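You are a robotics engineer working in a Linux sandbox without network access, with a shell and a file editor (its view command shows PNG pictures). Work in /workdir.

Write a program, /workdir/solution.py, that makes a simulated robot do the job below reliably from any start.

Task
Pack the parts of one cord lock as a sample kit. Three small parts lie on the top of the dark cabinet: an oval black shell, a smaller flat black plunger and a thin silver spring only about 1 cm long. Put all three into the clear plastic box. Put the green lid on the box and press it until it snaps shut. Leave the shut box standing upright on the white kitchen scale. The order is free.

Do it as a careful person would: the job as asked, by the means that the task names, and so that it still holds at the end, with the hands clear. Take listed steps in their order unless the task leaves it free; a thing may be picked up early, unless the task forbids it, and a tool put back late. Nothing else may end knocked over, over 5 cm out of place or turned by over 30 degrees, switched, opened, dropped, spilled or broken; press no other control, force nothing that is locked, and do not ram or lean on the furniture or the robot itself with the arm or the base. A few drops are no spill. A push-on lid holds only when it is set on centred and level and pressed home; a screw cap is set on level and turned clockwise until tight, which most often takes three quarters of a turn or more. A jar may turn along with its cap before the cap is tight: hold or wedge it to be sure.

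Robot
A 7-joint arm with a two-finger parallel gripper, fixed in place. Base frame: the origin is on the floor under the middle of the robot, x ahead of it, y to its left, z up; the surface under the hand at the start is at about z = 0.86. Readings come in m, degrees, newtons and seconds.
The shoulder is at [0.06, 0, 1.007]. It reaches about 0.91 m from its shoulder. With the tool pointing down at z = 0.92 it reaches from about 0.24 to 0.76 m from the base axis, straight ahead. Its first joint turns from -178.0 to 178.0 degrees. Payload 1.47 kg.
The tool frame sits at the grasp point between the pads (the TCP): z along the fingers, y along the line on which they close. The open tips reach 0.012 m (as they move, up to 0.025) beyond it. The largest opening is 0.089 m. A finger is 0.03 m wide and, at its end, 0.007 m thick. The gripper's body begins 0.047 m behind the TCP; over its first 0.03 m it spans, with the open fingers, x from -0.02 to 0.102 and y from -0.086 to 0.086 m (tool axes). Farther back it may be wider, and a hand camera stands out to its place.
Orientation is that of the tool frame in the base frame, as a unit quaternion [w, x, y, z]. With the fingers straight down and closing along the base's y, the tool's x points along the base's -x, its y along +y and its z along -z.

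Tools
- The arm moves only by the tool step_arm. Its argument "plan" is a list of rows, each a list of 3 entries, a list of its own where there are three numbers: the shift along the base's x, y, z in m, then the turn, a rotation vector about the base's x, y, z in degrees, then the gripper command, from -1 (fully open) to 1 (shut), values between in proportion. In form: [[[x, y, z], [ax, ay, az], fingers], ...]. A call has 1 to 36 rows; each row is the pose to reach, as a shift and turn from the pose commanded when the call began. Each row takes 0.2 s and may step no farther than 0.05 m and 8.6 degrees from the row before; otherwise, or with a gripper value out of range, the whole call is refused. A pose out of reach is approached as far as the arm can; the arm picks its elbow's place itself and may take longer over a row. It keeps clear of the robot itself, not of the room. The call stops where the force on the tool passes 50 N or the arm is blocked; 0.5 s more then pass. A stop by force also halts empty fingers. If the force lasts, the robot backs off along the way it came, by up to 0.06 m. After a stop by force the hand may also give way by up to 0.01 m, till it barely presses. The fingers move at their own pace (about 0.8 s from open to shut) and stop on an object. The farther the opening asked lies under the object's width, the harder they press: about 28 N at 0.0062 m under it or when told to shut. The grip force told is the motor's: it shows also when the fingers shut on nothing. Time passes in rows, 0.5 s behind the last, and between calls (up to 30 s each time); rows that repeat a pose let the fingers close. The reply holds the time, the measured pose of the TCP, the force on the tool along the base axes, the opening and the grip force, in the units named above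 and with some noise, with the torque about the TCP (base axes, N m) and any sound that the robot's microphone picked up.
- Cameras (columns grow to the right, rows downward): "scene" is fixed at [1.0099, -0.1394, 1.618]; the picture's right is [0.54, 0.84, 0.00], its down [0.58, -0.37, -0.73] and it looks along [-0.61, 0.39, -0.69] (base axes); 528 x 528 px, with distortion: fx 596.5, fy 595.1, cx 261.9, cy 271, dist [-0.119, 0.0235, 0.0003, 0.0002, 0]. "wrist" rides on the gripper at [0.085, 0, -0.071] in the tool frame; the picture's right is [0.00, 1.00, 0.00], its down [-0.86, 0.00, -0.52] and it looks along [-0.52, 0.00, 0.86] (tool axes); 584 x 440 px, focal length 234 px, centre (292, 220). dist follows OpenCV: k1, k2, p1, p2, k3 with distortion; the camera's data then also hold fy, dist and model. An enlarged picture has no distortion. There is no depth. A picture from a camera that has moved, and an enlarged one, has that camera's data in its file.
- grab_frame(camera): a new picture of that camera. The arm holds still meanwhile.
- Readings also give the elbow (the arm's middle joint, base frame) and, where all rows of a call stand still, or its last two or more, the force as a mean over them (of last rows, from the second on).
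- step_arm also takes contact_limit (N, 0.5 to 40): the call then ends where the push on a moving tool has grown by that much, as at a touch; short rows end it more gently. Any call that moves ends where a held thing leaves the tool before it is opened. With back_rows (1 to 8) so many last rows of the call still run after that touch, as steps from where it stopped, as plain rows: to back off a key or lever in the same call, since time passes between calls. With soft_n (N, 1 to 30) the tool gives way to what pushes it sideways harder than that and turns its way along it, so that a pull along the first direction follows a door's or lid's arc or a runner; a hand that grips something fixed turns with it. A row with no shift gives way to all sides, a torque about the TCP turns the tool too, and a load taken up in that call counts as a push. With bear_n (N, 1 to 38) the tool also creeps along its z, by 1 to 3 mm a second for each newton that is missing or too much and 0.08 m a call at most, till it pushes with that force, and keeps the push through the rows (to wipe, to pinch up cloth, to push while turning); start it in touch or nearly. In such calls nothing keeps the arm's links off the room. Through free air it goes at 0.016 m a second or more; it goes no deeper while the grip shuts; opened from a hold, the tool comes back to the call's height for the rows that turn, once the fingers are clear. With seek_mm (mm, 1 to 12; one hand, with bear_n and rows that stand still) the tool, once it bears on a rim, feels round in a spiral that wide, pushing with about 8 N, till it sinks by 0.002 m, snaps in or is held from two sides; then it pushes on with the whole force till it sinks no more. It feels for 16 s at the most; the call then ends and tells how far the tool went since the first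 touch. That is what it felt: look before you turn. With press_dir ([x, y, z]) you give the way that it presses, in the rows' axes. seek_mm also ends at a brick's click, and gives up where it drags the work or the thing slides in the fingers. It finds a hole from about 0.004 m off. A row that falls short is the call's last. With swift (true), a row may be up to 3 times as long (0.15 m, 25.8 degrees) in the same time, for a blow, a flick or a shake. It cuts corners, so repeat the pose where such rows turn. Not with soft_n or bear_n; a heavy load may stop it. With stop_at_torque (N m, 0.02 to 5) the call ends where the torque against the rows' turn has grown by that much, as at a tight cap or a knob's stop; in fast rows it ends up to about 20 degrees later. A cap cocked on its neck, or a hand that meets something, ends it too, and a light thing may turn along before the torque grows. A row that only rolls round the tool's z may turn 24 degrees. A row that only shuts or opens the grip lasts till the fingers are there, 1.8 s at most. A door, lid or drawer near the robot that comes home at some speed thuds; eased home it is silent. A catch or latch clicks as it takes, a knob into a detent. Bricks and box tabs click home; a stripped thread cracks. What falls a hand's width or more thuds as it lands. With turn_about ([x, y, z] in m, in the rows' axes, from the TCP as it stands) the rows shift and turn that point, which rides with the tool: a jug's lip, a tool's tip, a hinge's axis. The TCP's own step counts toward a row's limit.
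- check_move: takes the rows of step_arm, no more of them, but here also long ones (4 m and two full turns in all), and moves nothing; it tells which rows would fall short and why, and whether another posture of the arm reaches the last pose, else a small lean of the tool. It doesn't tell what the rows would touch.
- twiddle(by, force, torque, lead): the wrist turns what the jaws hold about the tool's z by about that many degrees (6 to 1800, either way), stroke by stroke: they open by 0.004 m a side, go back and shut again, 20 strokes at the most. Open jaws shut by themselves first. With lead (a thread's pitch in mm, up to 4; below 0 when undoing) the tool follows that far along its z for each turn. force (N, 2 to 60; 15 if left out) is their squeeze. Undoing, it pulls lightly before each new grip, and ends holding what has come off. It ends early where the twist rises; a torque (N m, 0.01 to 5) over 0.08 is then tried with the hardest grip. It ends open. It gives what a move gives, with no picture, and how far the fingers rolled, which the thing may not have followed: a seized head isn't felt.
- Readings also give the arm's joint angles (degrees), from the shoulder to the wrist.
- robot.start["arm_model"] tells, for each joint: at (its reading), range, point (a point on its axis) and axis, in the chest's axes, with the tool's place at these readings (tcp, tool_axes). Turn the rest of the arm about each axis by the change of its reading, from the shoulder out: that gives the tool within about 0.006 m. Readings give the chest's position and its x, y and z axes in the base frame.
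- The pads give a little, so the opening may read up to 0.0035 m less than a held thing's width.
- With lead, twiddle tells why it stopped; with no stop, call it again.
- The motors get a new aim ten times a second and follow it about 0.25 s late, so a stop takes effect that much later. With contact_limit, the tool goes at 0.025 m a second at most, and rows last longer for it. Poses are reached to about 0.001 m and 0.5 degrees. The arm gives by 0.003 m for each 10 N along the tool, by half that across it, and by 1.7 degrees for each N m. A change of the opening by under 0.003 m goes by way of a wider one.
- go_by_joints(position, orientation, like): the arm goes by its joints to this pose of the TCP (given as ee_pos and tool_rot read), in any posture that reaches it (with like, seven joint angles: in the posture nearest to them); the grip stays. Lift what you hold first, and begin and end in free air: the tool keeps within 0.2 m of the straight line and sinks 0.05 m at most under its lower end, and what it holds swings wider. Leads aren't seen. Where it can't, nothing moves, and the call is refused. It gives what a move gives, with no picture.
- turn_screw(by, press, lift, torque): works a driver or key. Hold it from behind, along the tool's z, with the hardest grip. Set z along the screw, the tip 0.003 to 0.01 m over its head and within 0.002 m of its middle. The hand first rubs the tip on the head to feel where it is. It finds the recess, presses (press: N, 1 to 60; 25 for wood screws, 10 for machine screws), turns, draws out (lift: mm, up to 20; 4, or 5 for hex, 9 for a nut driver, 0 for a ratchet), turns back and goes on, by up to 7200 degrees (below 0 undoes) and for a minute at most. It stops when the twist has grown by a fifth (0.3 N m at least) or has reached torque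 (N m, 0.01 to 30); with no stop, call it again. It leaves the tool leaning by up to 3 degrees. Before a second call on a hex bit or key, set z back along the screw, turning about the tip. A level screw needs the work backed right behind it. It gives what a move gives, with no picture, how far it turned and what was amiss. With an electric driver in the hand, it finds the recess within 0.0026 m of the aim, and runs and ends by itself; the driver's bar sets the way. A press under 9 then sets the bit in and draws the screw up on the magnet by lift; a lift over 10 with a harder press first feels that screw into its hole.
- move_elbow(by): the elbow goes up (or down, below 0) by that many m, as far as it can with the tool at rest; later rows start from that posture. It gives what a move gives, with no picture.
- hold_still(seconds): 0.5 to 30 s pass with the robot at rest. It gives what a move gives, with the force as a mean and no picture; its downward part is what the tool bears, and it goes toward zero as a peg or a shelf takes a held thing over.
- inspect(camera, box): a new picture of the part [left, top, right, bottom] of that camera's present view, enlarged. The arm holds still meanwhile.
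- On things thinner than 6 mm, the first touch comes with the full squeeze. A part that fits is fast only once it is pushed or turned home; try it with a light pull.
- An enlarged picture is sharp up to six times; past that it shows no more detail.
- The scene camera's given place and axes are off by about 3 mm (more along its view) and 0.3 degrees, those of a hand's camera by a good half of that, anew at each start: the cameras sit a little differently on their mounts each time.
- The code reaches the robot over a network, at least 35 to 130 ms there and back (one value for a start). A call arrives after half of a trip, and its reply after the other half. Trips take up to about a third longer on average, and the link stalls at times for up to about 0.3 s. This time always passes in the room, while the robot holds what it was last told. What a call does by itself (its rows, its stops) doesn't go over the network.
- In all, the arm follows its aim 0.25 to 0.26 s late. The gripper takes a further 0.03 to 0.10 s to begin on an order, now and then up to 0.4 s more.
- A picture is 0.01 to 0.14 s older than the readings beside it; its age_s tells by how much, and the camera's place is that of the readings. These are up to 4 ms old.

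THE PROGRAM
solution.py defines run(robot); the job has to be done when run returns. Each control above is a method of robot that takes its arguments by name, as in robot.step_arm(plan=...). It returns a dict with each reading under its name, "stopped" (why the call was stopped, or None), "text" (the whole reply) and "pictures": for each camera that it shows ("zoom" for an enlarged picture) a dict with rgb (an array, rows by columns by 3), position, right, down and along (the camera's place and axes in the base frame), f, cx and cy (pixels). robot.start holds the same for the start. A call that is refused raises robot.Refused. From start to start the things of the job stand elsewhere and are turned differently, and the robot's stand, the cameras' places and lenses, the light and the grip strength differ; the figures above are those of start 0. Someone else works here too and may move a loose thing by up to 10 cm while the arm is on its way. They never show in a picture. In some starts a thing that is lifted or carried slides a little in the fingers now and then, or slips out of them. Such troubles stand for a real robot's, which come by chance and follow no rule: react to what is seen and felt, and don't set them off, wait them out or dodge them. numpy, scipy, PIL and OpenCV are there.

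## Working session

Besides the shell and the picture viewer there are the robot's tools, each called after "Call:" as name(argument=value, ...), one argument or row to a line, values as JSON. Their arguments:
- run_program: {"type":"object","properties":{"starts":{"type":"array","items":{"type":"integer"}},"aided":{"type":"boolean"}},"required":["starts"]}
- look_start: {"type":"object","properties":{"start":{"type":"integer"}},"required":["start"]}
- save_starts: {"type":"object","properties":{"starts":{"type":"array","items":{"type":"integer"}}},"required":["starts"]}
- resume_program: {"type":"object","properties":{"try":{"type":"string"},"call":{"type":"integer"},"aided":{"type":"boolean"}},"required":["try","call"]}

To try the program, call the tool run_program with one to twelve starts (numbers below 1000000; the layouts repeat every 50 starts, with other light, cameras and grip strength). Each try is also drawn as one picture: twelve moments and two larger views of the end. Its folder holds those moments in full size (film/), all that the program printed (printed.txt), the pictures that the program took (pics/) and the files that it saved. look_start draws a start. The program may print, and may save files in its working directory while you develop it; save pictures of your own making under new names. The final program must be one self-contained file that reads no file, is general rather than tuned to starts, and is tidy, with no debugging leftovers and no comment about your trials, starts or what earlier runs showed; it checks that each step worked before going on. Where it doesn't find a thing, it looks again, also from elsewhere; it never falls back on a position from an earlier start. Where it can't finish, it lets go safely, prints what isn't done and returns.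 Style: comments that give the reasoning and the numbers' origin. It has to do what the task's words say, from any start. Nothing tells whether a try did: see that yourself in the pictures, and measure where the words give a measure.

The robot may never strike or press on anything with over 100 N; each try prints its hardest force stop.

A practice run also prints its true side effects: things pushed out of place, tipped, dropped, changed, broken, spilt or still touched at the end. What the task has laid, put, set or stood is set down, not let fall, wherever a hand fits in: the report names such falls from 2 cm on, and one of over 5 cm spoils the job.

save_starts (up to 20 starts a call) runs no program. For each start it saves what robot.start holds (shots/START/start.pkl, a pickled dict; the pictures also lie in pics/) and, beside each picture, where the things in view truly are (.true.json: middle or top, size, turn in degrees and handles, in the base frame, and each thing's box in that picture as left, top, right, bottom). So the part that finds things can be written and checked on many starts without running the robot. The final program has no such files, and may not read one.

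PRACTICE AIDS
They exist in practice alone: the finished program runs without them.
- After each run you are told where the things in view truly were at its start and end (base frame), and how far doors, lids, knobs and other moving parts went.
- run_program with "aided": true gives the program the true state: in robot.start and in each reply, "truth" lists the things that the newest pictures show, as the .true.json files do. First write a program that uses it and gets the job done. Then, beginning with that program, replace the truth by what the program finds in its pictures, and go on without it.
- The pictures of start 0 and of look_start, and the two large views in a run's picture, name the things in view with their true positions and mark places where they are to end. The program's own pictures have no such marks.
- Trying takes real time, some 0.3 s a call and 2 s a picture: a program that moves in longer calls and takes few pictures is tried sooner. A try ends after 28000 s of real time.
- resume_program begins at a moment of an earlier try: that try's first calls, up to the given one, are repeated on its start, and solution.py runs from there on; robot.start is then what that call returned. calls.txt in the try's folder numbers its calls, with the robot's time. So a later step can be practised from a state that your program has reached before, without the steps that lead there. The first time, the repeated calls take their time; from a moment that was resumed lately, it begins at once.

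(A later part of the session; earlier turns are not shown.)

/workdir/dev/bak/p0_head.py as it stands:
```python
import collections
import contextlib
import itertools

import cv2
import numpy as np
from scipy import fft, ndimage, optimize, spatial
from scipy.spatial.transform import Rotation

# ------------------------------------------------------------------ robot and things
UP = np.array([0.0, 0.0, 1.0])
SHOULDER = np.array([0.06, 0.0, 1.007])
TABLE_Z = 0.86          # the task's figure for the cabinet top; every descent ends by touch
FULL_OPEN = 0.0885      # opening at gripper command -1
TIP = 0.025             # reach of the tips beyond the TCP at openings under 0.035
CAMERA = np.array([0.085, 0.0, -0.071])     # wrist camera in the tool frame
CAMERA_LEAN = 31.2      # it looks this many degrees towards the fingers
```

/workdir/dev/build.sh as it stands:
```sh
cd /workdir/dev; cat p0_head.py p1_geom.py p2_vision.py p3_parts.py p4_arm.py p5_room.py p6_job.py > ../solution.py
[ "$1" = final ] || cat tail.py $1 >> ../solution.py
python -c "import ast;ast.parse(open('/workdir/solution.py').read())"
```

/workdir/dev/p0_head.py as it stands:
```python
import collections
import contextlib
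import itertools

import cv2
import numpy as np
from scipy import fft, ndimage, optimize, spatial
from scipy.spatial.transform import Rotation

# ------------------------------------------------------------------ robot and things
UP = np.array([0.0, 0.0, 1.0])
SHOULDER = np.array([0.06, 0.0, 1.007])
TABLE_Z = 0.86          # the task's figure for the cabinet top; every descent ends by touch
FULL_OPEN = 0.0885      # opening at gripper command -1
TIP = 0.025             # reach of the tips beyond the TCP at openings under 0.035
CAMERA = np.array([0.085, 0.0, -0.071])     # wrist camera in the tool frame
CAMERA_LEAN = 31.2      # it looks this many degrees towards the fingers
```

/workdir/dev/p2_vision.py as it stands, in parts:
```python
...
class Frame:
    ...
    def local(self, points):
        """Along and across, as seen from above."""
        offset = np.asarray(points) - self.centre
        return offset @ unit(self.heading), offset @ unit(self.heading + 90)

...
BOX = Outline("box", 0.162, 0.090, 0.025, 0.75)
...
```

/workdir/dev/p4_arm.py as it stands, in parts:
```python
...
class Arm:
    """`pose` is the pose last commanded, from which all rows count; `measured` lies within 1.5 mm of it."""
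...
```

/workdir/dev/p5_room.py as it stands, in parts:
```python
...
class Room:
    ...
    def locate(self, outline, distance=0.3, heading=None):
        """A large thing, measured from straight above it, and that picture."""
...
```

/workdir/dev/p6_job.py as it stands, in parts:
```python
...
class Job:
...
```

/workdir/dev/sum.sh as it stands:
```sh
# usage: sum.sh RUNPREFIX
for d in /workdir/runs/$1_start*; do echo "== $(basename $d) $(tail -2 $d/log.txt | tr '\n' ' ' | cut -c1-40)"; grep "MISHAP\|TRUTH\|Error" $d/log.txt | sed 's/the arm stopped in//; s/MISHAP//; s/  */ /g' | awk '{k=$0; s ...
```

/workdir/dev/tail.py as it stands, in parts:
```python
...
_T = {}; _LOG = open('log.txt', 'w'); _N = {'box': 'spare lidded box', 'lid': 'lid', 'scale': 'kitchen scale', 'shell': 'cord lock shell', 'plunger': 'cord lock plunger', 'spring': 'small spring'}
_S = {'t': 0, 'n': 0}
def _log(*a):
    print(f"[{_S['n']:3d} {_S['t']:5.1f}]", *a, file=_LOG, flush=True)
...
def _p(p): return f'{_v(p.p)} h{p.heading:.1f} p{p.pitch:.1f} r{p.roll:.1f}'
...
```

Call:
run_program(
  starts=[2,4,5,9,12,15,17,18,19,20,21,22],
  aided=true,
)

```text
start 2: the program ran to its end; ended at 245 s after 106 calls; force stops 0; side effects: none; picture: runs/032_start2/film.png
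truly, at the start (base frame, m): cord lock shell middle [0.509, -0.535, 0.863], turned -139.0 degrees; spare lidded box middle [0.505, -0.7, 0.89], turned 53.0 degrees; cord lock plunger middle [0.328, -0.303, 0.862], turned -61.0 degrees; kitchen scale pan top [0.608, -0.346, 0.878], turned -90.0 degrees
truly, at the end (base frame, m): spare lidded box middle [0.594, -0.35, 0.908], turned 90.0 degrees; lid middle [0.594, -0.35, 0.937], turned 90.0 degrees; kitchen scale tare button middle [0.504, -0.401, 0.879], slid to -0.0 (shut 0.0, open 0.002); kitchen scale middle [0.59, -0.346, 0.869], turned -90.0 degrees; left cabinet drawer middle [0.382, -0.326, 0.735], slid to 0.0 (shut 0.0, open 0.32)
truly, parts that move: kitchen scale tare button slides from 0 (shut) to 2 (open) mm: -0 at the start, -0 to -0 on the way, -0 at the end; left cabinet drawer slides from 0 (shut) to 320 (open) mm: 0 at the start, 0 to 0 on the way, 0 at the end; middle cabinet drawer slides from 0 (shut) to 320 (open) mm: 0 at the start, 0 to 0 on the way, 0 at the end; right cabinet drawer slides from 0 (shut) to 320 (open) mm: 0 at the start, 0 to 0 on the way, 0 at the end
Done: the three parts are in the shut box, which stands on the scale.

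start 4: the program ran to its end; ended at 257 s after 119 calls; force stops 0; side effects: none; picture: runs/032_start4/film.png
truly, at the start (base frame, m): cord lock shell middle [0.765, 0.264, 0.863], turned 152.0 degrees; spare lidded box middle [0.573, 0.622, 0.89], turned 51.0 degrees; cord lock plunger middle [0.475, 0.275, 0.862], turned -81.0 degrees; kitchen scale pan top [0.371, 0.558, 0.878], turned 0.0 degrees; kitchen scale middle [0.371, 0.54, 0.869], turned 0.0 degrees; kitchen scale tare button middle [0.426, 0.454, 0.879], slid to -0.0 (shut 0.0, open 0.002)
truly, at the end (base frame, m): spare lidded box middle [0.368, 0.539, 0.908], turned 5.0 degrees; lid middle [0.368, 0.54, 0.939], turned -175.0 degrees; kitchen scale tare button middle [0.426, 0.454, 0.879], slid to -0.0 (shut 0.0, open 0.002); kitchen scale middle [0.371, 0.54, 0.869], turned 0.0 degrees; left cabinet drawer middle [0.376, 0.332, 0.735], slid to 0.0 (shut 0.0, open 0.32)
truly, parts that move: kitchen scale tare button slides from 0 (shut) to 2 (open) mm: -0 at the start, -0 to -0 on the way, -0 at the end; left cabinet drawer slides from 0 (shut) to 320 (open) mm: 0 at the start, 0 to 0 on the way, 0 at the end; middle cabinet drawer slides from 0 (shut) to 320 (open) mm: 0 at the start, 0 to 0 on the way, 0 at the end; right cabinet drawer slides from 0 (shut) to 320 (open) mm: 0 at the start, 0 to 0 on the way, 0 at the end
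Done: the three parts are in the shut box, which stands on the scale.

start 5: the program ran to its end; ended at 491 s after 230 calls; force stops 0; side effects: none; picture: runs/032_start5/film.png
truly, at the start (base frame, m): cord lock shell middle [0.108, 0.481, 0.863], turned -97.0 degrees; spare lidded box middle [0.626, 0.412, 0.89], turned -61.0 degrees; cord lock plunger middle [0.261, 0.527, 0.862], turned -73.0 degrees; kitchen scale pan top [0.322, 0.679, 0.878], turned -45.0 degrees; lid middle [0.323, 0.242, 0.878], turned 45.0 degrees
truly, at the end (base frame, m): cord lock shell middle [0.295, 0.67, 0.885], turned -134.0 degrees; spare lidded box middle [0.311, 0.649, 0.908], turned -45.0 degrees; cord lock plunger middle [0.324, 0.63, 0.884], turned 135.0 degrees; small spring middle [0.337, 0.63, 0.883], turned 48.0 degrees; kitchen scale pan top [0.322, 0.679, 0.878], turned -45.0 degrees; lid middle [0.216, 0.552, 0.882], turned 135.0 degrees; kitchen scale tare button middle [0.287, 0.567, 0.879], slid to -0.0 (shut 0.0, open 0.002); kitchen scale middle [0.309, 0.667, 0.869], turned -45.0 degrees; left cabinet drawer middle [0.148, 0.535, 0.735], slid to 0.0 (shut 0.0, open 0.32); middle cabinet drawer middle [0.355, 0.327, 0.735], slid to 0.0 (shut 0.0, open 0.32)
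truly, parts that move: kitchen scale tare button slides from 0 (shut) to 2 (open) mm: -0 at the start, -0 to -0 on the way, -0 at the end; left cabinet drawer slides from 0 (shut) to 320 (open) mm: 0 at the start, 0 to 0 on the way, 0 at the end; middle cabinet drawer slides from 0 (shut) to 320 (open) mm: 0 at the start, 0 to 0 on the way, 0 at the end; right cabinet drawer slides from 0 (shut) to 320 (open) mm: 0 at the start, 0 to 0 on the way, 0 at the end
Not done: the lid is not shut.

start 9: the program ran to its end; ended at 224 s after 146 calls; force stops 0; side effects: scale tipped; scale on the floor; scale was pushed out of place; picture: runs/032_start9/film.png
truly, at the start (base frame, m): cord lock shell middle [0.465, 0.236, 0.863], turned 61.0 degrees; spare lidded box middle [0.502, 0.464, 0.89], turned -178.0 degrees; kitchen scale pan top [0.269, 0.508, 0.878], turned 0.0 degrees; kitchen scale tare button middle [0.324, 0.404, 0.879], slid to -0.0 (shut 0.0, open 0.002); kitchen scale middle [0.269, 0.49, 0.869], turned 0.0 degrees; lid middle [0.579, 0.2, 0.878], turned 90.0 degrees
truly, at the end (base frame, m): cord lock shell middle [0.465, 0.236, 0.863], turned 61.0 degrees; spare lidded box middle [0.277, 0.473, 0.89], turned -179.0 degrees; lid middle [0.579, 0.2, 0.878], turned 90.0 degrees
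truly, parts that move: kitchen scale tare button slides from 0 (shut) to 2 (open) mm: -0 at the start, -0 to -0 on the way, -0 at the end; left cabinet drawer slides from 0 (shut) to 320 (open) mm: 0 at the start, 0 to 0 on the way, 0 at the end; middle cabinet drawer slides from 0 (shut) to 320 (open) mm: 0 at the start, 0 to 0 on the way, 0 at the end
Not done: the spring is not in the box; the shell is not in the box; the plunger is not in the box; the lid is not shut; the box is not on the scale.

start 12: the program ran to its end; ended at 255 s after 112 calls; force stops 0; side effects: none; picture: runs/032_start12/film.png
truly, at the start (base frame, m): cord lock shell middle [0.492, 0.132, 0.863], turned -116.0 degrees; spare lidded box middle [0.736, 0.076, 0.89], turned 99.0 degrees; cord lock plunger middle [0.443, 0.318, 0.862], turned 69.0 degrees; kitchen scale pan top [0.658, 0.429, 0.878], turned -90.0 degrees; lid middle [0.35, 0.119, 0.878], turned 0.0 degrees; mug middle [0.468, -0.251, 0.907], turned 0.0 degrees; flask cup middle [0.68, -0.33, 1.092], turned 0.0 degrees
truly, at the end (base frame, m): cord lock shell middle [0.622, 0.449, 0.885], turned -165.0 degrees; spare lidded box middle [0.623, 0.42, 0.908], turned 98.0 degrees; lid middle [0.623, 0.42, 0.937], turned 98.0 degrees; kitchen scale tare button middle [0.554, 0.374, 0.879], slid to -0.0 (shut 0.0, open 0.002); kitchen scale middle [0.64, 0.429, 0.869], turned -90.0 degrees; left cabinet drawer middle [0.432, 0.324, 0.735], slid to 0.0 (shut 0.0, open 0.32)
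truly, parts that move: kitchen scale tare button slides from 0 (shut) to 2 (open) mm: -0 at the start, -0 to -0 on the way, -0 at the end; left cabinet drawer slides from 0 (shut) to 320 (open) mm: 0 at the start, 0 to 0 on the way, 0 at the end; middle cabinet drawer slides from 0 (shut) to 320 (open) mm: 0 at the start, 0 to 0 on the way, 0 at the end; right cabinet drawer slides from 0 (shut) to 320 (open) mm: 0 at the start, 0 to 0 on the way, 0 at the end
Done: the three parts are in the shut box, which stands on the scale.

start 15: the program ran to its end; ended at 358 s after 187 calls; force stops 0; side effects: none; picture: runs/032_start15/film.png
truly, at the start (base frame, m): cord lock shell middle [0.513, 0.243, 0.863], turned 162.0 degrees; spare lidded box middle [0.602, 0.602, 0.89], turned 177.0 degrees; cord lock plunger middle [0.428, 0.346, 0.862], turned -32.0 degrees; kitchen scale pan top [0.398, 0.608, 0.878], turned 0.0 degrees; kitchen scale tare button middle [0.453, 0.504, 0.879], slid to -0.0 (shut 0.0, open 0.002); kitchen scale middle [0.398, 0.59, 0.869], turned 0.0 degrees; lid middle [0.708, 0.3, 0.878], turned 90.0 degrees
truly, at the end (base frame, m): cord lock shell middle [0.361, 0.599, 0.885], turned -94.0 degrees; spare lidded box middle [0.387, 0.594, 0.908], turned -178.0 degrees; cord lock plunger middle [0.411, 0.601, 0.884], turned 92.0 degrees; small spring middle [0.497, 0.539, 0.861], turned 61.0 degrees; kitchen scale pan top [0.393, 0.608, 0.878], turned -3.0 degrees; kitchen scale tare button middle [0.443, 0.501, 0.879], slid to -0.0 (shut 0.0, open 0.002); kitchen scale middle [0.392, 0.59, 0.869], turned -3.0 degrees; lid middle [0.708, 0.3, 0.878], turned 90.0 degrees
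truly, parts that move: kitchen scale tare button slides from 0 (shut) to 2 (open) mm: -0 at the start, -0 to -0 on the way, -0 at the end; left cabinet drawer slides from 0 (shut) to 320 (open) mm: 0 at the start, 0 to 0 on the way, 0 at the end; middle cabinet drawer slides from 0 (shut) to 320 (open) mm: 0 at the start, 0 to 0 on the way, 0 at the end
Not done: the spring is not in the box; the lid is not shut.

start 17: the program ran to its end; ended at 222 s after 93 calls; force stops 0; side effects: none; picture: runs/032_start17/film.png
truly, at the start (base frame, m): cord lock shell middle [0.381, 0.179, 0.863], turned 177.0 degrees; spare lidded box middle [0.658, 0.211, 0.89], turned -127.0 degrees; cord lock plunger middle [0.293, 0.344, 0.862], turned -107.0 degrees; kitchen scale pan top [0.462, 0.54, 0.878], turned -45.0 degrees; kitchen scale tare button middle [0.427, 0.427, 0.879], slid to -0.0 (shut 0.0, open 0.002); kitchen scale middle [0.449, 0.527, 0.869], turned -45.0 degrees; lid middle [0.463, 0.103, 0.878], turned 45.0 degrees
truly, at the end (base frame, m): spare lidded box middle [0.45, 0.527, 0.908], turned -45.0 degrees; cord lock plunger middle [0.469, 0.513, 0.884], turned -135.0 degrees; kitchen scale pan top [0.462, 0.54, 0.878], turned -45.0 degrees; lid middle [0.45, 0.527, 0.937], turned 135.0 degrees; kitchen scale tare button middle [0.427, 0.427, 0.879], slid to -0.0 (shut 0.0, open 0.002); kitchen scale middle [0.449, 0.527, 0.869], turned -45.0 degrees
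truly, parts that move: kitchen scale tare button slides from 0 (shut) to 2 (open) mm: -0 at the start, -0 to -0 on the way, -0 at the end; middle cabinet drawer slides from 0 (shut) to 320 (open) mm: 0 at the start, 0 to 0 on the way, 0 at the end; left cabinet drawer slides from 0 (shut) to 320 (open) mm: 0 at the start, 0 to 0 on the way, 0 at the end; right cabinet drawer slides from 0 (shut) to 320 (open) mm: 0 at the start, 0 to 0 on the way, 0 at the end
Done: the three parts are in the shut box, which stands on the scale.

start 18: the program ran to its end; ended at 252 s after 110 calls; force stops 0; side effects: none; picture: runs/032_start18/film.png
truly, at the start (base frame, m): cord lock shell middle [0.491, 0.344, 0.863], turned -95.0 degrees; spare lidded box middle [0.496, 0.652, 0.89], turned 130.0 degrees; cord lock plunger middle [0.43, 0.334, 0.862], turned -28.0 degrees; kitchen scale pan top [0.27, 0.645, 0.878], turned 0.0 degrees; lid middle [0.58, 0.337, 0.878], turned 90.0 degrees
truly, at the end (base frame, m): cord lock shell middle [0.244, 0.63, 0.885], turned -91.0 degrees; spare lidded box middle [0.269, 0.627, 0.908], turned 179.0 degrees; cord lock plunger middle [0.294, 0.63, 0.884], turned 90.0 degrees; kitchen scale pan top [0.27, 0.645, 0.878], turned 0.0 degrees; lid middle [0.269, 0.628, 0.939], turned 179.0 degrees; kitchen scale tare button middle [0.325, 0.541, 0.879], slid to -0.0 (shut 0.0, open 0.002); kitchen scale middle [0.27, 0.627, 0.869], turned 0.0 degrees
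truly, parts that move: kitchen scale tare button slides from 0 (shut) to 2 (open) mm: -0 at the start, -0 to -0 on the way, -0 at the end; left cabinet drawer slides from 0 (shut) to 320 (open) mm: 0 at the start, 0 to 0 on the way, 0 at the end; middle cabinet drawer slides from 0 (shut) to 320 (open) mm: 0 at the start, 0 to 0 on the way, 0 at the end
Done: the three parts are in the shut box, which stands on the scale.

start 19: the program ran to its end; ended at 358 s after 173 calls; force stops 0; side effects: none; picture: runs/032_start19/film.png
truly, at the start (base frame, m): cord lock shell middle [0.466, -0.008, 0.863], turned -127.0 degrees; spare lidded box middle [0.695, -0.089, 0.89], turned -42.0 degrees; cord lock plunger middle [0.334, 0.342, 0.862], turned -23.0 degrees; kitchen scale pan top [0.658, 0.32, 0.878], turned -90.0 degrees; mug middle [0.468, -0.36, 0.907], turned 0.0 degrees; lid middle [0.35, 0.01, 0.878], turned 0.0 degrees; flask cup middle [0.68, -0.33, 1.092], turned 0.0 degrees; vacuum flask middle [0.68, -0.33, 0.986], turned 0.0 degrees; right cabinet drawer middle [0.432, -0.264, 0.735], slid to 0.0 (shut 0.0, open 0.32)
truly, at the end (base frame, m): cord lock shell middle [0.637, 0.339, 0.885], turned 175.0 degrees; spare lidded box middle [0.635, 0.316, 0.908], turned 93.0 degrees; cord lock plunger middle [0.641, 0.291, 0.884], turned 2.0 degrees; kitchen scale pan top [0.658, 0.32, 0.878], turned -90.0 degrees; lid middle [0.35, 0.015, 0.878], turned 2.0 degrees; middle cabinet drawer middle [0.432, 0.03, 0.735], slid to 0.0 (shut 0.0, open 0.32); mug middle [0.468, -0.36, 0.907], turned 0.0 degrees; right cabinet drawer middle [0.432, -0.264, 0.735], slid to 0.0 (shut 0.0, open 0.32); kitchen scale tare button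 middle [0.554, 0.265, 0.879], slid to -0.0 (shut 0.0, open 0.002); left cabinet drawer middle [0.432, 0.324, 0.735], slid to 0.0 (shut 0.0, open 0.32); vacuum flask middle [0.68, -0.33, 0.986], turned 0.0 degrees
truly, parts that move: right cabinet drawer slides from 0 (shut) to 320 (open) mm: 0 at the start, 0 to 0 on the way, 0 at the end; kitchen scale tare button slides from 0 (shut) to 2 (open) mm: -0 at the start, -0 to -0 on the way, -0 at the end; left cabinet drawer slides from 0 (shut) to 320 (open) mm: 0 at the start, 0 to 0 on the way, 0 at the end; middle cabinet drawer slides from 0 (shut) to 320 (open) mm: 0 at the start, 0 to 0 on the way, 0 at the end
Not done: the lid is not shut.

start 20: the program ran to its end; ended at 222 s after 118 calls; force stops 0; side effects: none; picture: runs/032_start20/film.png
truly, at the start (base frame, m): cord lock shell middle [0.409, 0.385, 0.863], turned 73.0 degrees; spare lidded box middle [0.564, 0.428, 0.89], turned 108.0 degrees; cord lock plunger middle [0.275, 0.203, 0.862], turned -152.0 degrees; kitchen scale pan top [0.32, 0.54, 0.878], turned 0.0 degrees; kitchen scale middle [0.32, 0.522, 0.869], turned 0.0 degrees; kitchen scale tare button middle [0.375, 0.436, 0.879], slid to -0.0 (shut 0.0, open 0.002)
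truly, at the end (base frame, m): cord lock shell middle [0.409, 0.385, 0.863], turned 73.0 degrees; spare lidded box middle [0.318, 0.519, 0.908], turned 179.0 degrees; cord lock plunger middle [0.343, 0.523, 0.884], turned -92.0 degrees; small spring middle [0.316, 0.522, 0.883], turned 89.0 degrees; kitchen scale pan top [0.32, 0.54, 0.878], turned 0.0 degrees; kitchen scale tare button middle [0.375, 0.436, 0.879], slid to -0.0 (shut 0.0, open 0.002); kitchen scale middle [0.32, 0.522, 0.869], turned 0.0 degrees; lid middle [0.63, 0.232, 0.878], turned 90.0 degrees
truly, parts that move: kitchen scale tare button slides from 0 (shut) to 2 (open) mm: -0 at the start, -0 to -0 on the way, -0 at the end; left cabinet drawer slides from 0 (shut) to 320 (open) mm: 0 at the start, 0 to 0 on the way, 0 at the end; middle cabinet drawer slides from 0 (shut) to 320 (open) mm: 0 at the start, 0 to 0 on the way, 0 at the end
Not done: the shell is not in the box; the lid is not shut.

start 21: the program ran to its end; ended at 234 s after 102 calls; force stops 0; side effects: none; picture: runs/032_start21/film.png
truly, at the start (base frame, m): cord lock shell middle [0.383, 0.202, 0.863], turned -9.0 degrees; spare lidded box middle [0.639, 0.448, 0.89], turned -111.0 degrees; cord lock plunger middle [0.318, 0.161, 0.862], turned -49.0 degrees; kitchen scale pan top [0.32, 0.551, 0.878], turned 0.0 degrees; kitchen scale middle [0.32, 0.533, 0.869], turned 0.0 degrees; kitchen scale tare button middle [0.375, 0.447, 0.879], slid to -0.0 (shut 0.0, open 0.002)
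truly, at the end (base frame, m): spare lidded box middle [0.318, 0.534, 0.908], turned 0.0 degrees; kitchen scale pan top [0.32, 0.551, 0.878], turned 0.0 degrees; lid middle [0.318, 0.534, 0.939], turned -1.0 degrees; kitchen scale tare button middle [0.375, 0.447, 0.879], slid to -0.0 (shut 0.0, open 0.002); kitchen scale middle [0.32, 0.533, 0.869], turned 0.0 degrees
truly, parts that move: kitchen scale tare button slides from 0 (shut) to 2 (open) mm: -0 at the start, -0 to -0 on the way, -0 at the end; middle cabinet drawer slides from 0 (shut) to 320 (open) mm: 0 at the start, 0 to 0 on the way, 0 at the end; left cabinet drawer slides from 0 (shut) to 320 (open) mm: 0 at the start, 0 to 0 on the way, 0 at the end; right cabinet drawer slides from 0 (shut) to 320 (open) mm: 0 at the start, 0 to 0 on the way, 0 at the end
Done: the three parts are in the shut box, which stands on the scale.

start 22: the program ran to its end; ended at 329 s after 168 calls; force stops 0; side effects: none; picture: runs/032_start22/film.png
truly, at the start (base frame, m): cord lock shell middle [0.727, 0.456, 0.863], turned -6.0 degrees; spare lidded box middle [0.583, 0.61, 0.89], turned 58.0 degrees; cord lock plunger middle [0.411, 0.246, 0.862], turned 28.0 degrees; kitchen scale pan top [0.398, 0.558, 0.878], turned 0.0 degrees
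truly, at the end (base frame, m): spare lidded box middle [0.405, 0.547, 0.908], turned -6.0 degrees; lid middle [0.405, 0.547, 0.937], turned 174.0 degrees; kitchen scale middle [0.398, 0.54, 0.869], turned 0.0 degrees; kitchen scale tare button middle [0.453, 0.454, 0.879], slid to -0.0 (shut 0.0, open 0.002)
truly, parts that move: kitchen scale tare button slides from 0 (shut) to 2 (open) mm: -0 at the start, -0 to -0 on the way, -0 at the end; left cabinet drawer slides from 0 (shut) to 320 (open) mm: 0 at the start, 0 to 0 on the way, 0 at the end; middle cabinet drawer slides from 0 (shut) to 320 (open) mm: 0 at the start, 0 to 0 on the way, 0 at the end; right cabinet drawer slides from 0 (shut) to 320 (open) mm: 0 at the start, 0 to 0 on the way, 0 at the end
Done: the three parts are in the shut box, which stands on the scale.
```

```bash
cd /workdir/dev; bash sum.sh 032 9
```

```text
== 032_start12 [112 254.5] PRINT Done: the three parts 
== 032_start15 [187 357.6] PRINT Not done: the spring i
[ 33 65.4] TRUTH moved small spring [0.493, 0.457, 0.861] -> [0.509, 0.528, 0.861] 58.0 164
[ 33 65.4] the fingers hold nothing
[ 97 201.2] the fingers did not come down beside the spring
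[136 269.3] the fingers hold nothing
[154 297.8] the fingers did not come down beside the spring
[165 319.0] the fingers hold nothing
[175 336.6] the fingers did not come down beside the spring
   (+4 repeats)
== 032_start17 [ 93 221.9] PRINT Done: the three parts 
== 032_start18 [110 252.1] PRINT Done: the three parts 
[ 35 79.3] row 22: the held thing left the tool
[ 35 79.3] the fingers hold nothing
   (+2 repeats)
== 032_start19 [173 358.0] PRINT Not done: the lid is n
[ 88 196.5] the fingers hold nothing
   (+5 repeats)
== 032_start2 [106 245.2] PRINT Done: the three parts 
== 032_start20 [118 221.9] PRINT Not done: the shell is
[ 68 152.8] the inside of the box is out of reach
   (+5 repeats)
== 032_start21 [102 233.7] PRINT Done: the three parts 
[ 68 160.2] TRUTH moved cord lock shell [0.293, 0.534, 0.885] -> [0.272, 0.537, 0.885] 110.0 180
== 032_start22 [168 329.2] PRINT Done: the three parts 
[ 71 140.6] the shell is out of reach
[106 197.0] TRUTH moved cord lock shell [0.727, 0.456, 0.863] -> [0.745, 0.463, 0.863] 6.0 0
[106 197.0] the fingers hold nothing
[119 224.0] row 10: the held thing left the tool
[119 224.0] the fingers hold nothing
   (+3 repeats)
== 032_start4 [119 256.5] PRINT Done: the three parts 
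== 032_start5 [230 490.8] PRINT Not done: the lid is n
[ 59 139.7] row 36: the held thing left the tool
[ 59 139.7] the fingers hold nothing
[211 456.4] row 9: the held thing left the tool
[211 456.4] the fingers hold nothing
   (+10 repeats)
== 032_start9 [146 223.5] PRINT Not done: the spring i
[ 12 23.6] TRUTH moved spare lidded box [0.502, 0.464, 0.89] -> [0.499, 0.371, 0.89] 178.0 0
[ 13 23.6] the box has been moved
[ 28 52.9] the scale has been moved
[ 48 82.5] the scale was not found
   (+5 repeats)
```

```bash
cd /workdir; head -60 runs/032_start9/log.txt | cut -c1-170
```

```text
[  3   6.5] cabinet (0.5725,0.3850,0.8600) h0.0 1085.0x525.0
[  3   6.5]   match scale 0.83 (0.2725,0.4925,0.8780) h90.0 220.0x170.0
[  3   6.5]   match lid 0.94 (0.5800,0.2000,0.8840) h90.0 170.0x98.0
[  3   6.5]   match lid 0.71 (0.5625,0.2125,0.9265) h90.0 170.0x98.0
[  3   6.5]   match lid 0.65 (0.5525,0.2275,0.9445) h90.0 170.0x98.0
[  3   6.5]   match box 0.91 (0.5025,0.4625,0.9200) h3.0 162.0x90.0
[  3   6.5]   match box 0.54 (0.2625,0.4800,0.9380) h90.0 162.0x90.0
[  7  14.0] clutter 0.92 257 [(25, -10), (25, -5), (30, -10), (30, -5), (35, -10), (35, -5)]
[  9  16.3]   match scale 0.98 (0.2700,0.4900,0.8780) h90.0 220.0x170.0
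[  9  16.3]   refine scale 0.59 (0.2721,0.4895,0.8931) h90.0 220.0x170.0  err along -0.5 across -3.1 yaw -0.0 tilt 0 z [0.86, 0.878]
[ 11  19.2]   match box 0.95 (0.5025,0.4625,0.9200) h3.0 162.0x90.0
[ 11  19.2]   refine box 1.00 (0.5010,0.4641,0.9212) h1.7 162.0x90.0  err along -1.0 across 0.1 yaw -0.3 tilt 0 z [0.86, 0.921]
[ 11  19.2]   match box 0.22 (0.3500,0.4975,0.9380) h90.0 162.0x90.0
[ 11  19.2] MOVE_BOX 
[ 12  23.6]   TRUTH moved spare lidded box [0.502, 0.464, 0.89] -> [0.499, 0.371, 0.89] 178.0 0
[ 13  23.6]   CHECK box
[ 13  23.6]   refine box 0.31 (0.4937,0.4588,0.9195) h1.8 162.0x90.0  err along -2.6 across 87.9 yaw 3.8 tilt 0 z [0.86, 0.921]
[ 13  23.6]   match box 0.69 (0.4985,0.3691,0.9200) h3.0 162.0x90.0
[ 13  23.6] MISHAP the box has been moved
[ 13  23.6] LET_GO 
[ 14  25.1]   grip 0.0453 -> 0.0454
[ 17  29.5]   match box 0.95 (0.4985,0.3716,0.9200) h177.0 162.0x90.0
[ 17  29.5]   refine box 1.00 (0.4985,0.3707,0.9215) h178.2 162.0x90.0  err along 0.5 across 0.4 yaw 0.2 tilt 0 z [0.86, 0.921]
[ 17  29.5]   match box 0.22 (0.3160,0.4216,0.9380) h0.0 162.0x90.0
[ 17  29.5] MOVE_BOX 
[ 19  33.2]   CHECK box
[ 19  33.2]   refine box 0.93 (0.4981,0.3705,0.9219) h178.2 162.0x90.0  err along 0.9 across 0.5 yaw 0.2 tilt 0 z [0.86, 0.921]
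[ 21  37.9]   grip 0.0000 -> 0.0071
[ 23  43.9]   HEARD click, thud
[ 24  46.1]   feel 16.5 xy err 0.4 at (0.2716,0.4450,0.9585) h-0.1 p-0.2 r-6.0 w 0.0088
[ 25  47.7]   grip 0.0300 -> 0.0304
[ 28  52.9]   match box 0.35 (0.3017,0.6000,0.9200) h3.0 162.0x90.0
[ 28  52.9]   match box 0.73 (0.2717,0.4725,0.9380) h0.0 162.0x90.0
[ 28  52.9]   refine box 1.00 (0.2768,0.4736,0.9217) h0.5 162.0x90.0  err along -0.2 across 0.6 yaw -0.5 tilt 0 z [0.86, 0.921]
[ 28  52.9]   CHECK scale
[ 28  52.9]   refine scale 0.16 (0.2738,0.4878,0.8955) h91.5 220.0x170.0  err along -2.3 across -4.8 yaw 1.5 tilt 0 z [0.86, 0.878]
[ 28  52.9]   match scale 0.49 (0.2820,0.5293,0.8780) h84.0 220.0x170.0
[ 28  52.9] MISHAP the scale has been moved
[ 28  52.9] LET_GO 
[ 29  54.6]   grip 0.0404 -> 0.0404
[ 32  57.5]   match scale 0.51 (0.2820,0.5243,0.8780) h84.0 220.0x170.0
[ 32  57.5]   refine scale 0.33 (0.2850,0.5267,0.8925) h80.9 220.0x170.0  err along 38.7 across -10.0 yaw -9.1 tilt 0 z [0.86, 0.878]
[ 34  61.7]   match scale 0.48 (0.3300,0.5225,0.8780) h177.0 220.0x170.0
[ 36  65.3]   match scale 0.46 (0.2825,0.5300,0.8780) h81.0 220.0x170.0
[ 36  65.3]   refine scale 0.28 (0.2826,0.5323,0.8899) h84.8 220.0x170.0  err along 43.4 across -9.7 yaw -5.2 tilt 0 z [0.86, 0.878]
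[ 38  67.3]   match scale 0.50 (0.2825,0.5250,0.8780) h84.0 220.0x170.0
[ 38  67.3]   refine scale 0.33 (0.2854,0.5266,0.8927) h81.0 220.0x170.0  err along 38.7 across -10.5 yaw -9.0 tilt 0 z [0.86, 0.878]
[ 40  70.0]   match scale 0.48 (0.3275,0.2225,0.8780) h3.0 220.0x170.0
[ 42  73.3]   match scale 0.50 (0.3025,0.2375,0.8780) h90.0 220.0x170.0
[ 42  73.3]   refine scale 0.44 (0.2998,0.2332,0.8821) h89.6 220.0x170.0  err along -256.6 across -32.5 yaw -0.4 tilt 0 z [0.86, 0.878]
[ 44  76.5]   match scale 0.44 (0.2500,0.4350,0.8780) h90.0 220.0x170.0
[ 46  78.9]   match scale 0.46 (0.2575,0.4300,0.8780) h93.0 220.0x170.0
[ 48  82.5]   match scale 0.47 (0.2825,0.4175,0.8780) h96.0 220.0x170.0
[ 48  82.5]   refine scale 0.23 (0.2814,0.4138,0.9003) h93.6 220.0x170.0  err along -76.8 across -7.6 yaw 3.6 tilt 0 z [0.86, 0.878]
[ 48  82.5] MISHAP the scale was not found
[ 48  82.5] LET_GO 
[ 49  83.9]   grip 0.0885 -> 0.0883
[ 52  87.1]   match scale 0.50 (0.2820,0.5243,0.8780) h84.0 220.0x170.0
[ 52  87.1]   refine scale 0.34 (0.2789,0.5293,0.8922) h85.4 220.0x170.0  err along 39.9 across -6.7 yaw -4.6 tilt 0 z [0.86, 0.878]
[ 54  90.5]   match scale 0.47 (0.3300,0.5500,0.8780) h0.0 220.0x170.0
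```

View /workdir/runs/032_start9/film.png

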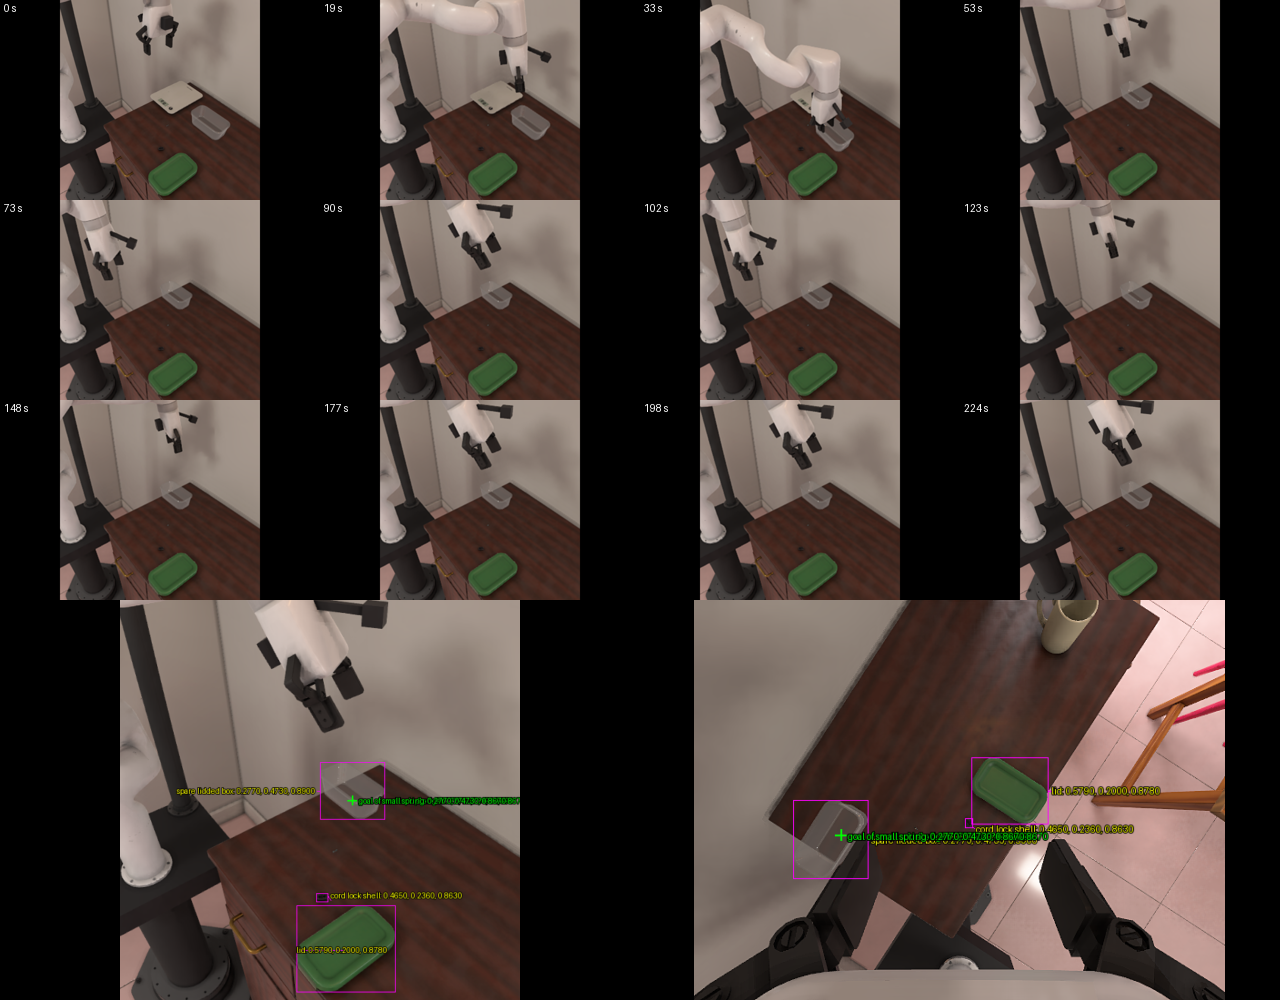

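```bash
cd /workdir; for d in runs/032_start* runs/029_start*; do echo -n "$(basename $d) "; awk '/MOVE_BOX/{f=1} f&&/grip 0.0000/{printf "%s ", $NF} f&&/feel/{print; exit}' $d/log.txt | sed 's/  */ /g' | cut -c1-120; done; sed -n 18,26p runs/032_start9/calls.txt | cut -c1-200; ls runs/032_start9 runs/032_start9/film
```

```text
032_start12 0.0072 [ 18 45.3] feel 0.1 xy err 0.6 at (0.5817,0.4122,0.9421) h98.2 p-0.0 r5.9 w 0.0072
032_start15 0.0073 [ 18 36.6] feel 1.9 xy err 0.4 at (0.4003,0.5463,0.9372) h0.2 p25.0 r-5.9 w 0.0073
032_start17 0.0073 [ 18 42.1] feel -0.1 xy err 0.8 at (0.4170,0.4960,0.9419) h134.8 p0.0 r6.3 w 0.0073
032_start18 0.0074 [ 18 41.9] feel -3.1 xy err 1.1 at (0.2695,0.5829,0.9376) h-0.2 p-5.1 r-6.0 w 0.0074
032_start19 0.0071 [ 19 44.7] feel 1.1 xy err 0.6 at (0.6765,0.3188,0.9364) h89.9 p24.9 r-6.2 w 0.0071
032_start2 0.0082 [ 18 43.5] feel 1.9 xy err 0.2 at (0.5466,-0.3485,0.9439) h-90.2 p0.2 r-6.3 w 0.0073
032_start20 0.007 [ 18 44.2] feel -11.2 xy err 0.3 at (0.3187,0.4779,0.9308) h-0.0 p0.0 r-6.1 w 0.0067
032_start21 0.0073 [ 18 38.8] feel 6.7 xy err 0.8 at (0.3193,0.4880,0.9474) h179.6 p4.8 r6.3 w 0.0072
032_start22 0.0076 [ 18 32.5] feel 23.9 xy err 1.6 at (0.3994,0.5845,0.9592) h0.1 p25.2 r6.1 w 0.0076
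032_start4 0.0073 [ 30 54.5] feel 1.9 xy err 0.3 at (0.3784,0.4975,0.9322) h0.0 p45.0 r-5.9 w 0.0073
032_start5 0.0073 [ 18 45.1] feel -0.2 xy err 0.4 at (0.2803,0.6188,0.9418) h135.1 p0.0 r6.4 w 0.0073
032_start9 0.0071 [ 24 46.1] feel 16.5 xy err 0.4 at (0.2716,0.4450,0.9585) h-0.1 p-0.2 r-6.0 w 0.0088
029_start10 0.007 [ 27 54.8] feel 9.0 xy err 0.7 at (0.2914,0.4409,0.9510) h0.2 p0.1 r-5.8 w 0.0073
029_start11 0.0071 [ 24 46.9] feel 1.1 xy err 1.3 at (0.3270,0.5775,0.9431) h0.3 p0.1 r6.1 w 0.0071
029_start12 0.0072 [ 18 43.8] feel 0.1 xy err 0.4 at (0.5880,0.4112,0.9421) h102.2 p0.1 r6.1 w 0.0072
029_start13 0.007 [ 18 40.4] feel -0.3 xy err 0.4 at (0.2973,0.6189,0.9417) h134.9 p0.0 r6.1 w 0.007
029_start14 0.0072 [ 20 38.7] feel 3.2 xy err 0.7 at (0.5444,-0.3196,0.9372) h90.2 p29.9 r6.0 w 0.0072
029_start15 0.0075 [ 18 31.7] feel 21.9 xy err 0.7 at (0.3593,0.5490,0.9585) h0.2 p20.7 r-6.1 w 0.0078
029_start16 0.0074 [ 19 42.7] feel 0.6 xy err 0.8 at (0.3905,0.5268,0.9426) h134.9 p-0.2 r6.2 w 0.0074
029_start2 0.0085 [ 18 41.0] feel 2.0 xy err 0.2 at (0.5466,-0.3487,0.9440) h-90.0 p-0.2 r-6.0 w 0.0071
029_start4 0.0081 [ 20 38.1] feel 0.5 xy err 0.6 at (0.3352,0.5818,0.9345) h-0.2 p29.9 r5.9 w 0.0074
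029_start5 0.0074 [ 18 45.0] feel -7.1 xy err 0.5 at (0.2729,0.6356,0.9349) h135.0 p-0.1 r6.1 w 0.0074
029_start7 0.007 [ 18 43.5] feel -0.4 xy err 0.5 at (0.5974,0.2074,0.9416) h90.3 p0.1 r6.1 w 0.007
029_start9 0.007 [ 18 35.3] feel 12.5 xy err 0.5 at (0.2724,0.4452,0.9545) h0.3 p0.0 r-6.0 w 0.0073
18 33.2 s step_arm
19 33.3 s grab_frame
20 36.3 s step_arm
21 37.9 s step_arm
22 39.3 s step_arm
23 43.9 s step_arm
24 46.1 s step_arm
25 47.7 s step_arm
26 49.5 s step_arm
runs/032_start9:
calls.txt
film
film.png
log.txt
pics
printed.txt
solution.py

runs/032_start9/film:
00_0s.png
01_19s.png
02_33s.png
03_53s.png
04_73s.png
05_90s.png
06_102s.png
07_123s.png
08_148s.png
09_177s.png
10_198s.png
11_224s.png
```

```bash
cd /workdir/dev; cat > x_box.py <<'EOF'

_run0 = Arm.run
def _chunks(s, rows, **o):
    if _S.get('held') != 'box': return _run0(s, rows, **o)
    n = 7 if not o else 99
    for i in range(0, len(rows), n):
        r = _run0(s, rows[i:i + n], **o)
        rep = s.robot.grab_frame(camera='wrist'); b = _T['spare lidded box']
        _log('   HAND', _p(s.measured), s.width, 'box', b['centre'], b['yaw'], b['tilt'], b['foot_top_z'], np.round(s.measured.local(b['centre']) * 1000))
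    return r
Arm.run = _chunks
def _stop(*a): raise SystemExit
_mb = Job.move_box
def _mb2(s, b):
    _mb(s, b); s.room.locate(BOX, 0.27); Job.step = lambda s: True
Job.move_box = _mb2
EOF
bash build.sh x_box.py
```

```text
(no output)
```

Call:
run_program(
  starts=[9,20,22,15],
  aided=true,
)

```text
start 9: the program ran to its end; ended at 60 s after 38 calls; force stops 0; side effects: none; picture: runs/033_start9/film.png
truly, at the start (base frame, m): cord lock shell middle [0.465, 0.236, 0.863], turned 61.0 degrees; spare lidded box middle [0.502, 0.464, 0.89], turned -178.0 degrees; kitchen scale pan top [0.269, 0.508, 0.878], turned 0.0 degrees; kitchen scale tare button middle [0.324, 0.404, 0.879], slid to -0.0 (shut 0.0, open 0.002); kitchen scale middle [0.269, 0.49, 0.869], turned 0.0 degrees; lid middle [0.579, 0.2, 0.878], turned 90.0 degrees
truly, at the end (base frame, m): cord lock shell middle [0.465, 0.236, 0.863], turned 61.0 degrees; spare lidded box middle [0.274, 0.488, 0.908], turned -180.0 degrees; small spring middle [0.385, 0.335, 0.861], turned 1.0 degrees; kitchen scale pan top [0.269, 0.508, 0.878], turned 0.0 degrees; kitchen scale tare button middle [0.324, 0.404, 0.879], slid to -0.0 (shut 0.0, open 0.002); kitchen scale middle [0.269, 0.49, 0.869], turned 0.0 degrees; left cabinet drawer middle [0.376, 0.282, 0.735], slid to 0.0 (shut 0.0, open 0.32)
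truly, parts that move: kitchen scale tare button slides from 0 (shut) to 2 (open) mm: -0 at the start, -0 to -0 on the way, -0 at the end; left cabinet drawer slides from 0 (shut) to 320 (open) mm: 0 at the start, 0 to 0 on the way, 0 at the end; middle cabinet drawer slides from 0 (shut) to 320 (open) mm: 0 at the start, 0 to 0 on the way, 0 at the end
Done: the three parts are in the shut box, which stands on the scale.

start 20: the program ran to its end; ended at 50 s after 30 calls; force stops 0; side effects: none; picture: runs/033_start20/film.png
truly, at the start (base frame, m): cord lock shell middle [0.409, 0.385, 0.863], turned 73.0 degrees; spare lidded box middle [0.564, 0.428, 0.89], turned 108.0 degrees; cord lock plunger middle [0.275, 0.203, 0.862], turned -152.0 degrees; kitchen scale pan top [0.32, 0.54, 0.878], turned 0.0 degrees; kitchen scale middle [0.32, 0.522, 0.869], turned 0.0 degrees; kitchen scale tare button middle [0.375, 0.436, 0.879], slid to -0.0 (shut 0.0, open 0.002)
truly, at the end (base frame, m): cord lock shell middle [0.409, 0.385, 0.863], turned 73.0 degrees; spare lidded box middle [0.318, 0.52, 0.908], turned -180.0 degrees; cord lock plunger middle [0.275, 0.203, 0.862], turned -152.0 degrees; kitchen scale pan top [0.32, 0.54, 0.878], turned 0.0 degrees; kitchen scale tare button middle [0.375, 0.436, 0.879], slid to -0.0 (shut 0.0, open 0.002); kitchen scale middle [0.32, 0.522, 0.869], turned 0.0 degrees
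truly, parts that move: kitchen scale tare button slides from 0 (shut) to 2 (open) mm: -0 at the start, -0 to -0 on the way, -0 at the end
Done: the three parts are in the shut box, which stands on the scale.

start 22: the program ran to its end; ended at 45 s after 30 calls; force stops 0; side effects: none; picture: runs/033_start22/film.png
truly, at the start (base frame, m): cord lock shell middle [0.727, 0.456, 0.863], turned -6.0 degrees; spare lidded box middle [0.583, 0.61, 0.89], turned 58.0 degrees; cord lock plunger middle [0.411, 0.246, 0.862], turned 28.0 degrees; kitchen scale pan top [0.398, 0.558, 0.878], turned 0.0 degrees
truly, at the end (base frame, m): cord lock shell middle [0.727, 0.456, 0.863], turned -6.0 degrees; spare lidded box middle [0.394, 0.542, 0.908], turned -1.0 degrees; cord lock plunger middle [0.411, 0.246, 0.862], turned 28.0 degrees; kitchen scale pan top [0.398, 0.558, 0.878], turned 0.0 degrees; kitchen scale middle [0.398, 0.54, 0.869], turned 0.0 degrees; kitchen scale tare button middle [0.453, 0.454, 0.879], slid to -0.0 (shut 0.0, open 0.002)
truly, parts that move: kitchen scale tare button slides from 0 (shut) to 2 (open) mm: -0 at the start, -0 to -0 on the way, -0 at the end
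Done: the three parts are in the shut box, which stands on the scale.

start 15: the program ran to its end; ended at 46 s after 30 calls; force stops 0; side effects: none; picture: runs/033_start15/film.png
truly, at the start (base frame, m): cord lock shell middle [0.513, 0.243, 0.863], turned 162.0 degrees; spare lidded box middle [0.602, 0.602, 0.89], turned 177.0 degrees; cord lock plunger middle [0.428, 0.346, 0.862], turned -32.0 degrees; kitchen scale pan top [0.398, 0.608, 0.878], turned 0.0 degrees; kitchen scale tare button middle [0.453, 0.504, 0.879], slid to -0.0 (shut 0.0, open 0.002); kitchen scale middle [0.398, 0.59, 0.869], turned 0.0 degrees; lid middle [0.708, 0.3, 0.878], turned 90.0 degrees
truly, at the end (base frame, m): cord lock shell middle [0.513, 0.243, 0.863], turned 162.0 degrees; spare lidded box middle [0.397, 0.588, 0.908], turned -177.0 degrees; cord lock plunger middle [0.428, 0.346, 0.862], turned -32.0 degrees; kitchen scale pan top [0.398, 0.608, 0.878], turned 0.0 degrees; kitchen scale tare button middle [0.453, 0.504, 0.879], slid to -0.0 (shut 0.0, open 0.002); kitchen scale middle [0.398, 0.59, 0.869], turned 0.0 degrees
truly, parts that move: kitchen scale tare button slides from 0 (shut) to 2 (open) mm: -0 at the start, -0 to -0 on the way, -0 at the end
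Done: the three parts are in the shut box, which stands on the scale.
```

```bash
cd /workdir; for d in runs/033_start*; do echo == $d; grep "HAND\|feel\|HEARD\|grip" $d/log.txt | cut -c1-170; done
```

```text
== runs/033_start15
[ 15  25.9]   grip 0.0000 -> 0.0074
[ 17  27.3]    HAND (0.6011,0.5633,0.9320) h-2.0 p24.8 r-5.7 0.0074 box [0.6, 0.605, 0.905] -180.0 1 [0.874, 0.936] [-14. -39.  27.]
[ 19  29.6]    HAND (0.4863,0.5619,0.9550) h-0.9 p24.8 r-5.8 0.0074 box [0.484, 0.603, 0.928] -179.0 1 [0.897, 0.959] [-14. -38.  27.]
[ 21  31.6]    HAND (0.4003,0.5452,0.9638) h0.1 p24.9 r-6.0 0.0074 box [0.397, 0.586, 0.937] -177.0 1 [0.906, 0.968] [-14. -38.  27.]
[ 23  32.7]    HAND (0.4003,0.5452,0.9637) h0.1 p24.9 r-6.0 0.0074 box [0.397, 0.586, 0.937] -177.0 1 [0.905, 0.968] [-14. -38.  27.]
[ 25  38.5]    HAND (0.4000,0.5465,0.9356) h0.0 p24.8 r-6.3 0.0074 box [0.397, 0.588, 0.909] -177.0 1 [0.878, 0.939] [-14. -39.  27.]
[ 25  38.5]   feel 0.3 xy err 0.5 at (0.4000,0.5465,0.9356) h0.0 p24.8 r-6.3 w 0.0074
[ 27  40.1]    HAND (0.4001,0.5465,0.9356) h0.1 p24.8 r-6.3 0.0301 box [0.397, 0.588, 0.908] -177.0 0 [0.878, 0.939] [-14. -39.  28.]
[ 27  40.1]   grip 0.0300 -> 0.0301
== runs/033_start20
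[ 15  29.8]   grip 0.0000 -> 0.0073
[ 17  31.2]    HAND (0.5222,0.4143,0.9388) h-72.3 p0.1 r-5.7 0.0073 box [0.562, 0.428, 0.906] 108.0 1 [0.875, 0.936] [ -1. -39.  37.]
[ 19  33.4]    HAND (0.4461,0.4952,0.9669) h-40.9 p-0.1 r-6.1 0.0073 box [0.473, 0.527, 0.934] 139.0 0 [0.903, 0.965] [ -0. -38.  37.]
[ 21  35.7]    HAND (0.3351,0.4846,0.9665) h-5.2 p-0.0 r-5.8 0.0073 box [0.338, 0.527, 0.934] 175.0 1 [0.903, 0.964] [ -1. -39.  37.]
[ 23  37.3]    HAND (0.3197,0.4780,0.9704) h0.2 p0.0 r-6.1 0.0073 box [0.319, 0.52, 0.937] -180.0 0 [0.907, 0.968] [ -1. -38.  38.]
[ 25  43.2]    HAND (0.3185,0.4777,0.9412) h0.2 p0.1 r-6.3 0.0073 box [0.318, 0.52, 0.908] -180.0 0 [0.878, 0.939] [ -0. -38.  38.]
[ 25  43.2]   feel -0.8 xy err 0.3 at (0.3185,0.4777,0.9412) h0.2 p0.1 r-6.3 w 0.0073
[ 27  45.0]    HAND (0.3185,0.4777,0.9412) h0.2 p0.1 r-6.3 0.0302 box [0.318, 0.52, 0.908] -180.0 0 [0.878, 0.939] [ -0. -38.  38.]
[ 27  45.0]   grip 0.0300 -> 0.0302
== runs/033_start22
[ 15  25.2]   grip 0.0000 -> 0.0072
[ 17  26.5]    HAND (0.5456,0.6338,0.9316) h58.3 p25.0 r5.8 0.0072 box [0.579, 0.61, 0.904] 56.0 1 [0.873, 0.935] [-14.  38.  28.]
[ 19  28.6]    HAND (0.5039,0.5243,0.9521) h36.4 p25.0 r5.8 0.0072 box [0.527, 0.49, 0.925] 34.0 1 [0.893, 0.956] [-13.  39.  28.]
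[ 21  30.6]    HAND (0.4391,0.5270,0.9540) h12.8 p24.9 r6.0 0.0072 box [0.445, 0.486, 0.927] 10.0 3 [0.892, 0.961] [-14.  39.  27.]
[ 23  32.6]    HAND (0.3986,0.5862,0.9648) h0.1 p24.9 r6.2 0.0072 box [0.396, 0.545, 0.938] -2.0 2 [0.904, 0.972] [-14.  38.  28.]
[ 25  37.9]    HAND (0.3975,0.5832,0.9375) h0.2 p24.7 r6.4 0.0072 box [0.394, 0.542, 0.911] -2.0 2 [0.877, 0.945] [-14.  38.  27.]
[ 25  37.9]   feel 2.2 xy err 0.7 at (0.3975,0.5832,0.9375) h0.2 p24.7 r6.4 w 0.0072
[ 27  39.5]    HAND (0.3974,0.5830,0.9374) h0.1 p25.0 r6.1 0.0299 box [0.394, 0.542, 0.908] -1.0 0 [0.878, 0.939] [-16.  38.  29.]
[ 27  39.5]   grip 0.0300 -> 0.0299
== runs/033_start9
[ 14  24.9]   grip 0.0453 -> 0.0454
[ 21  37.8]   grip 0.0000 -> 0.0073
[ 23  39.2]    HAND (0.5890,0.3713,0.9390) h2.8 p-0.1 r-5.7 0.0073 box [0.588, 0.414, 0.905] -177.0 0 [0.874, 0.935] [  1. -39.  38.]
[ 25  41.3]    HAND (0.4864,0.4226,0.9389) h1.7 p-0.0 r-5.8 0.0073 box [0.486, 0.465, 0.904] -178.0 1 [0.873, 0.935] [  1. -39.  39.]
[ 27  43.3]    HAND (0.3684,0.4834,0.9608) h1.1 p-0.1 r-5.8 0.0073 box [0.368, 0.526, 0.926] -179.0 1 [0.895, 0.957] [  0. -39.  39.]
[ 29  45.4]    HAND (0.2836,0.4744,0.9610) h0.1 p-0.1 r-5.8 0.0073 box [0.284, 0.517, 0.926] -180.0 1 [0.895, 0.957] [  1. -39.  39.]
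[ 31  47.1]    HAND (0.2721,0.4446,0.9697) h0.1 p-0.1 r-5.7 0.0073 box [0.273, 0.487, 0.935] -180.0 1 [0.904, 0.966] [  1. -39.  39.]
[ 33  52.5]    HAND (0.2727,0.4451,0.9426) h0.1 p-0.1 r-6.2 0.0073 box [0.274, 0.488, 0.908] -180.0 0 [0.878, 0.939] [  1. -39.  39.]
[ 33  52.5]   feel 0.6 xy err 0.6 at (0.2727,0.4451,0.9426) h0.1 p-0.1 r-6.2 w 0.0073
[ 35  54.5]    HAND (0.2727,0.4451,0.9426) h0.1 p-0.1 r-6.2 0.0299 box [0.274, 0.488, 0.908] -180.0 0 [0.878, 0.939] [  1. -39.  39.]
[ 35  54.5]   grip 0.0300 -> 0.0299
```

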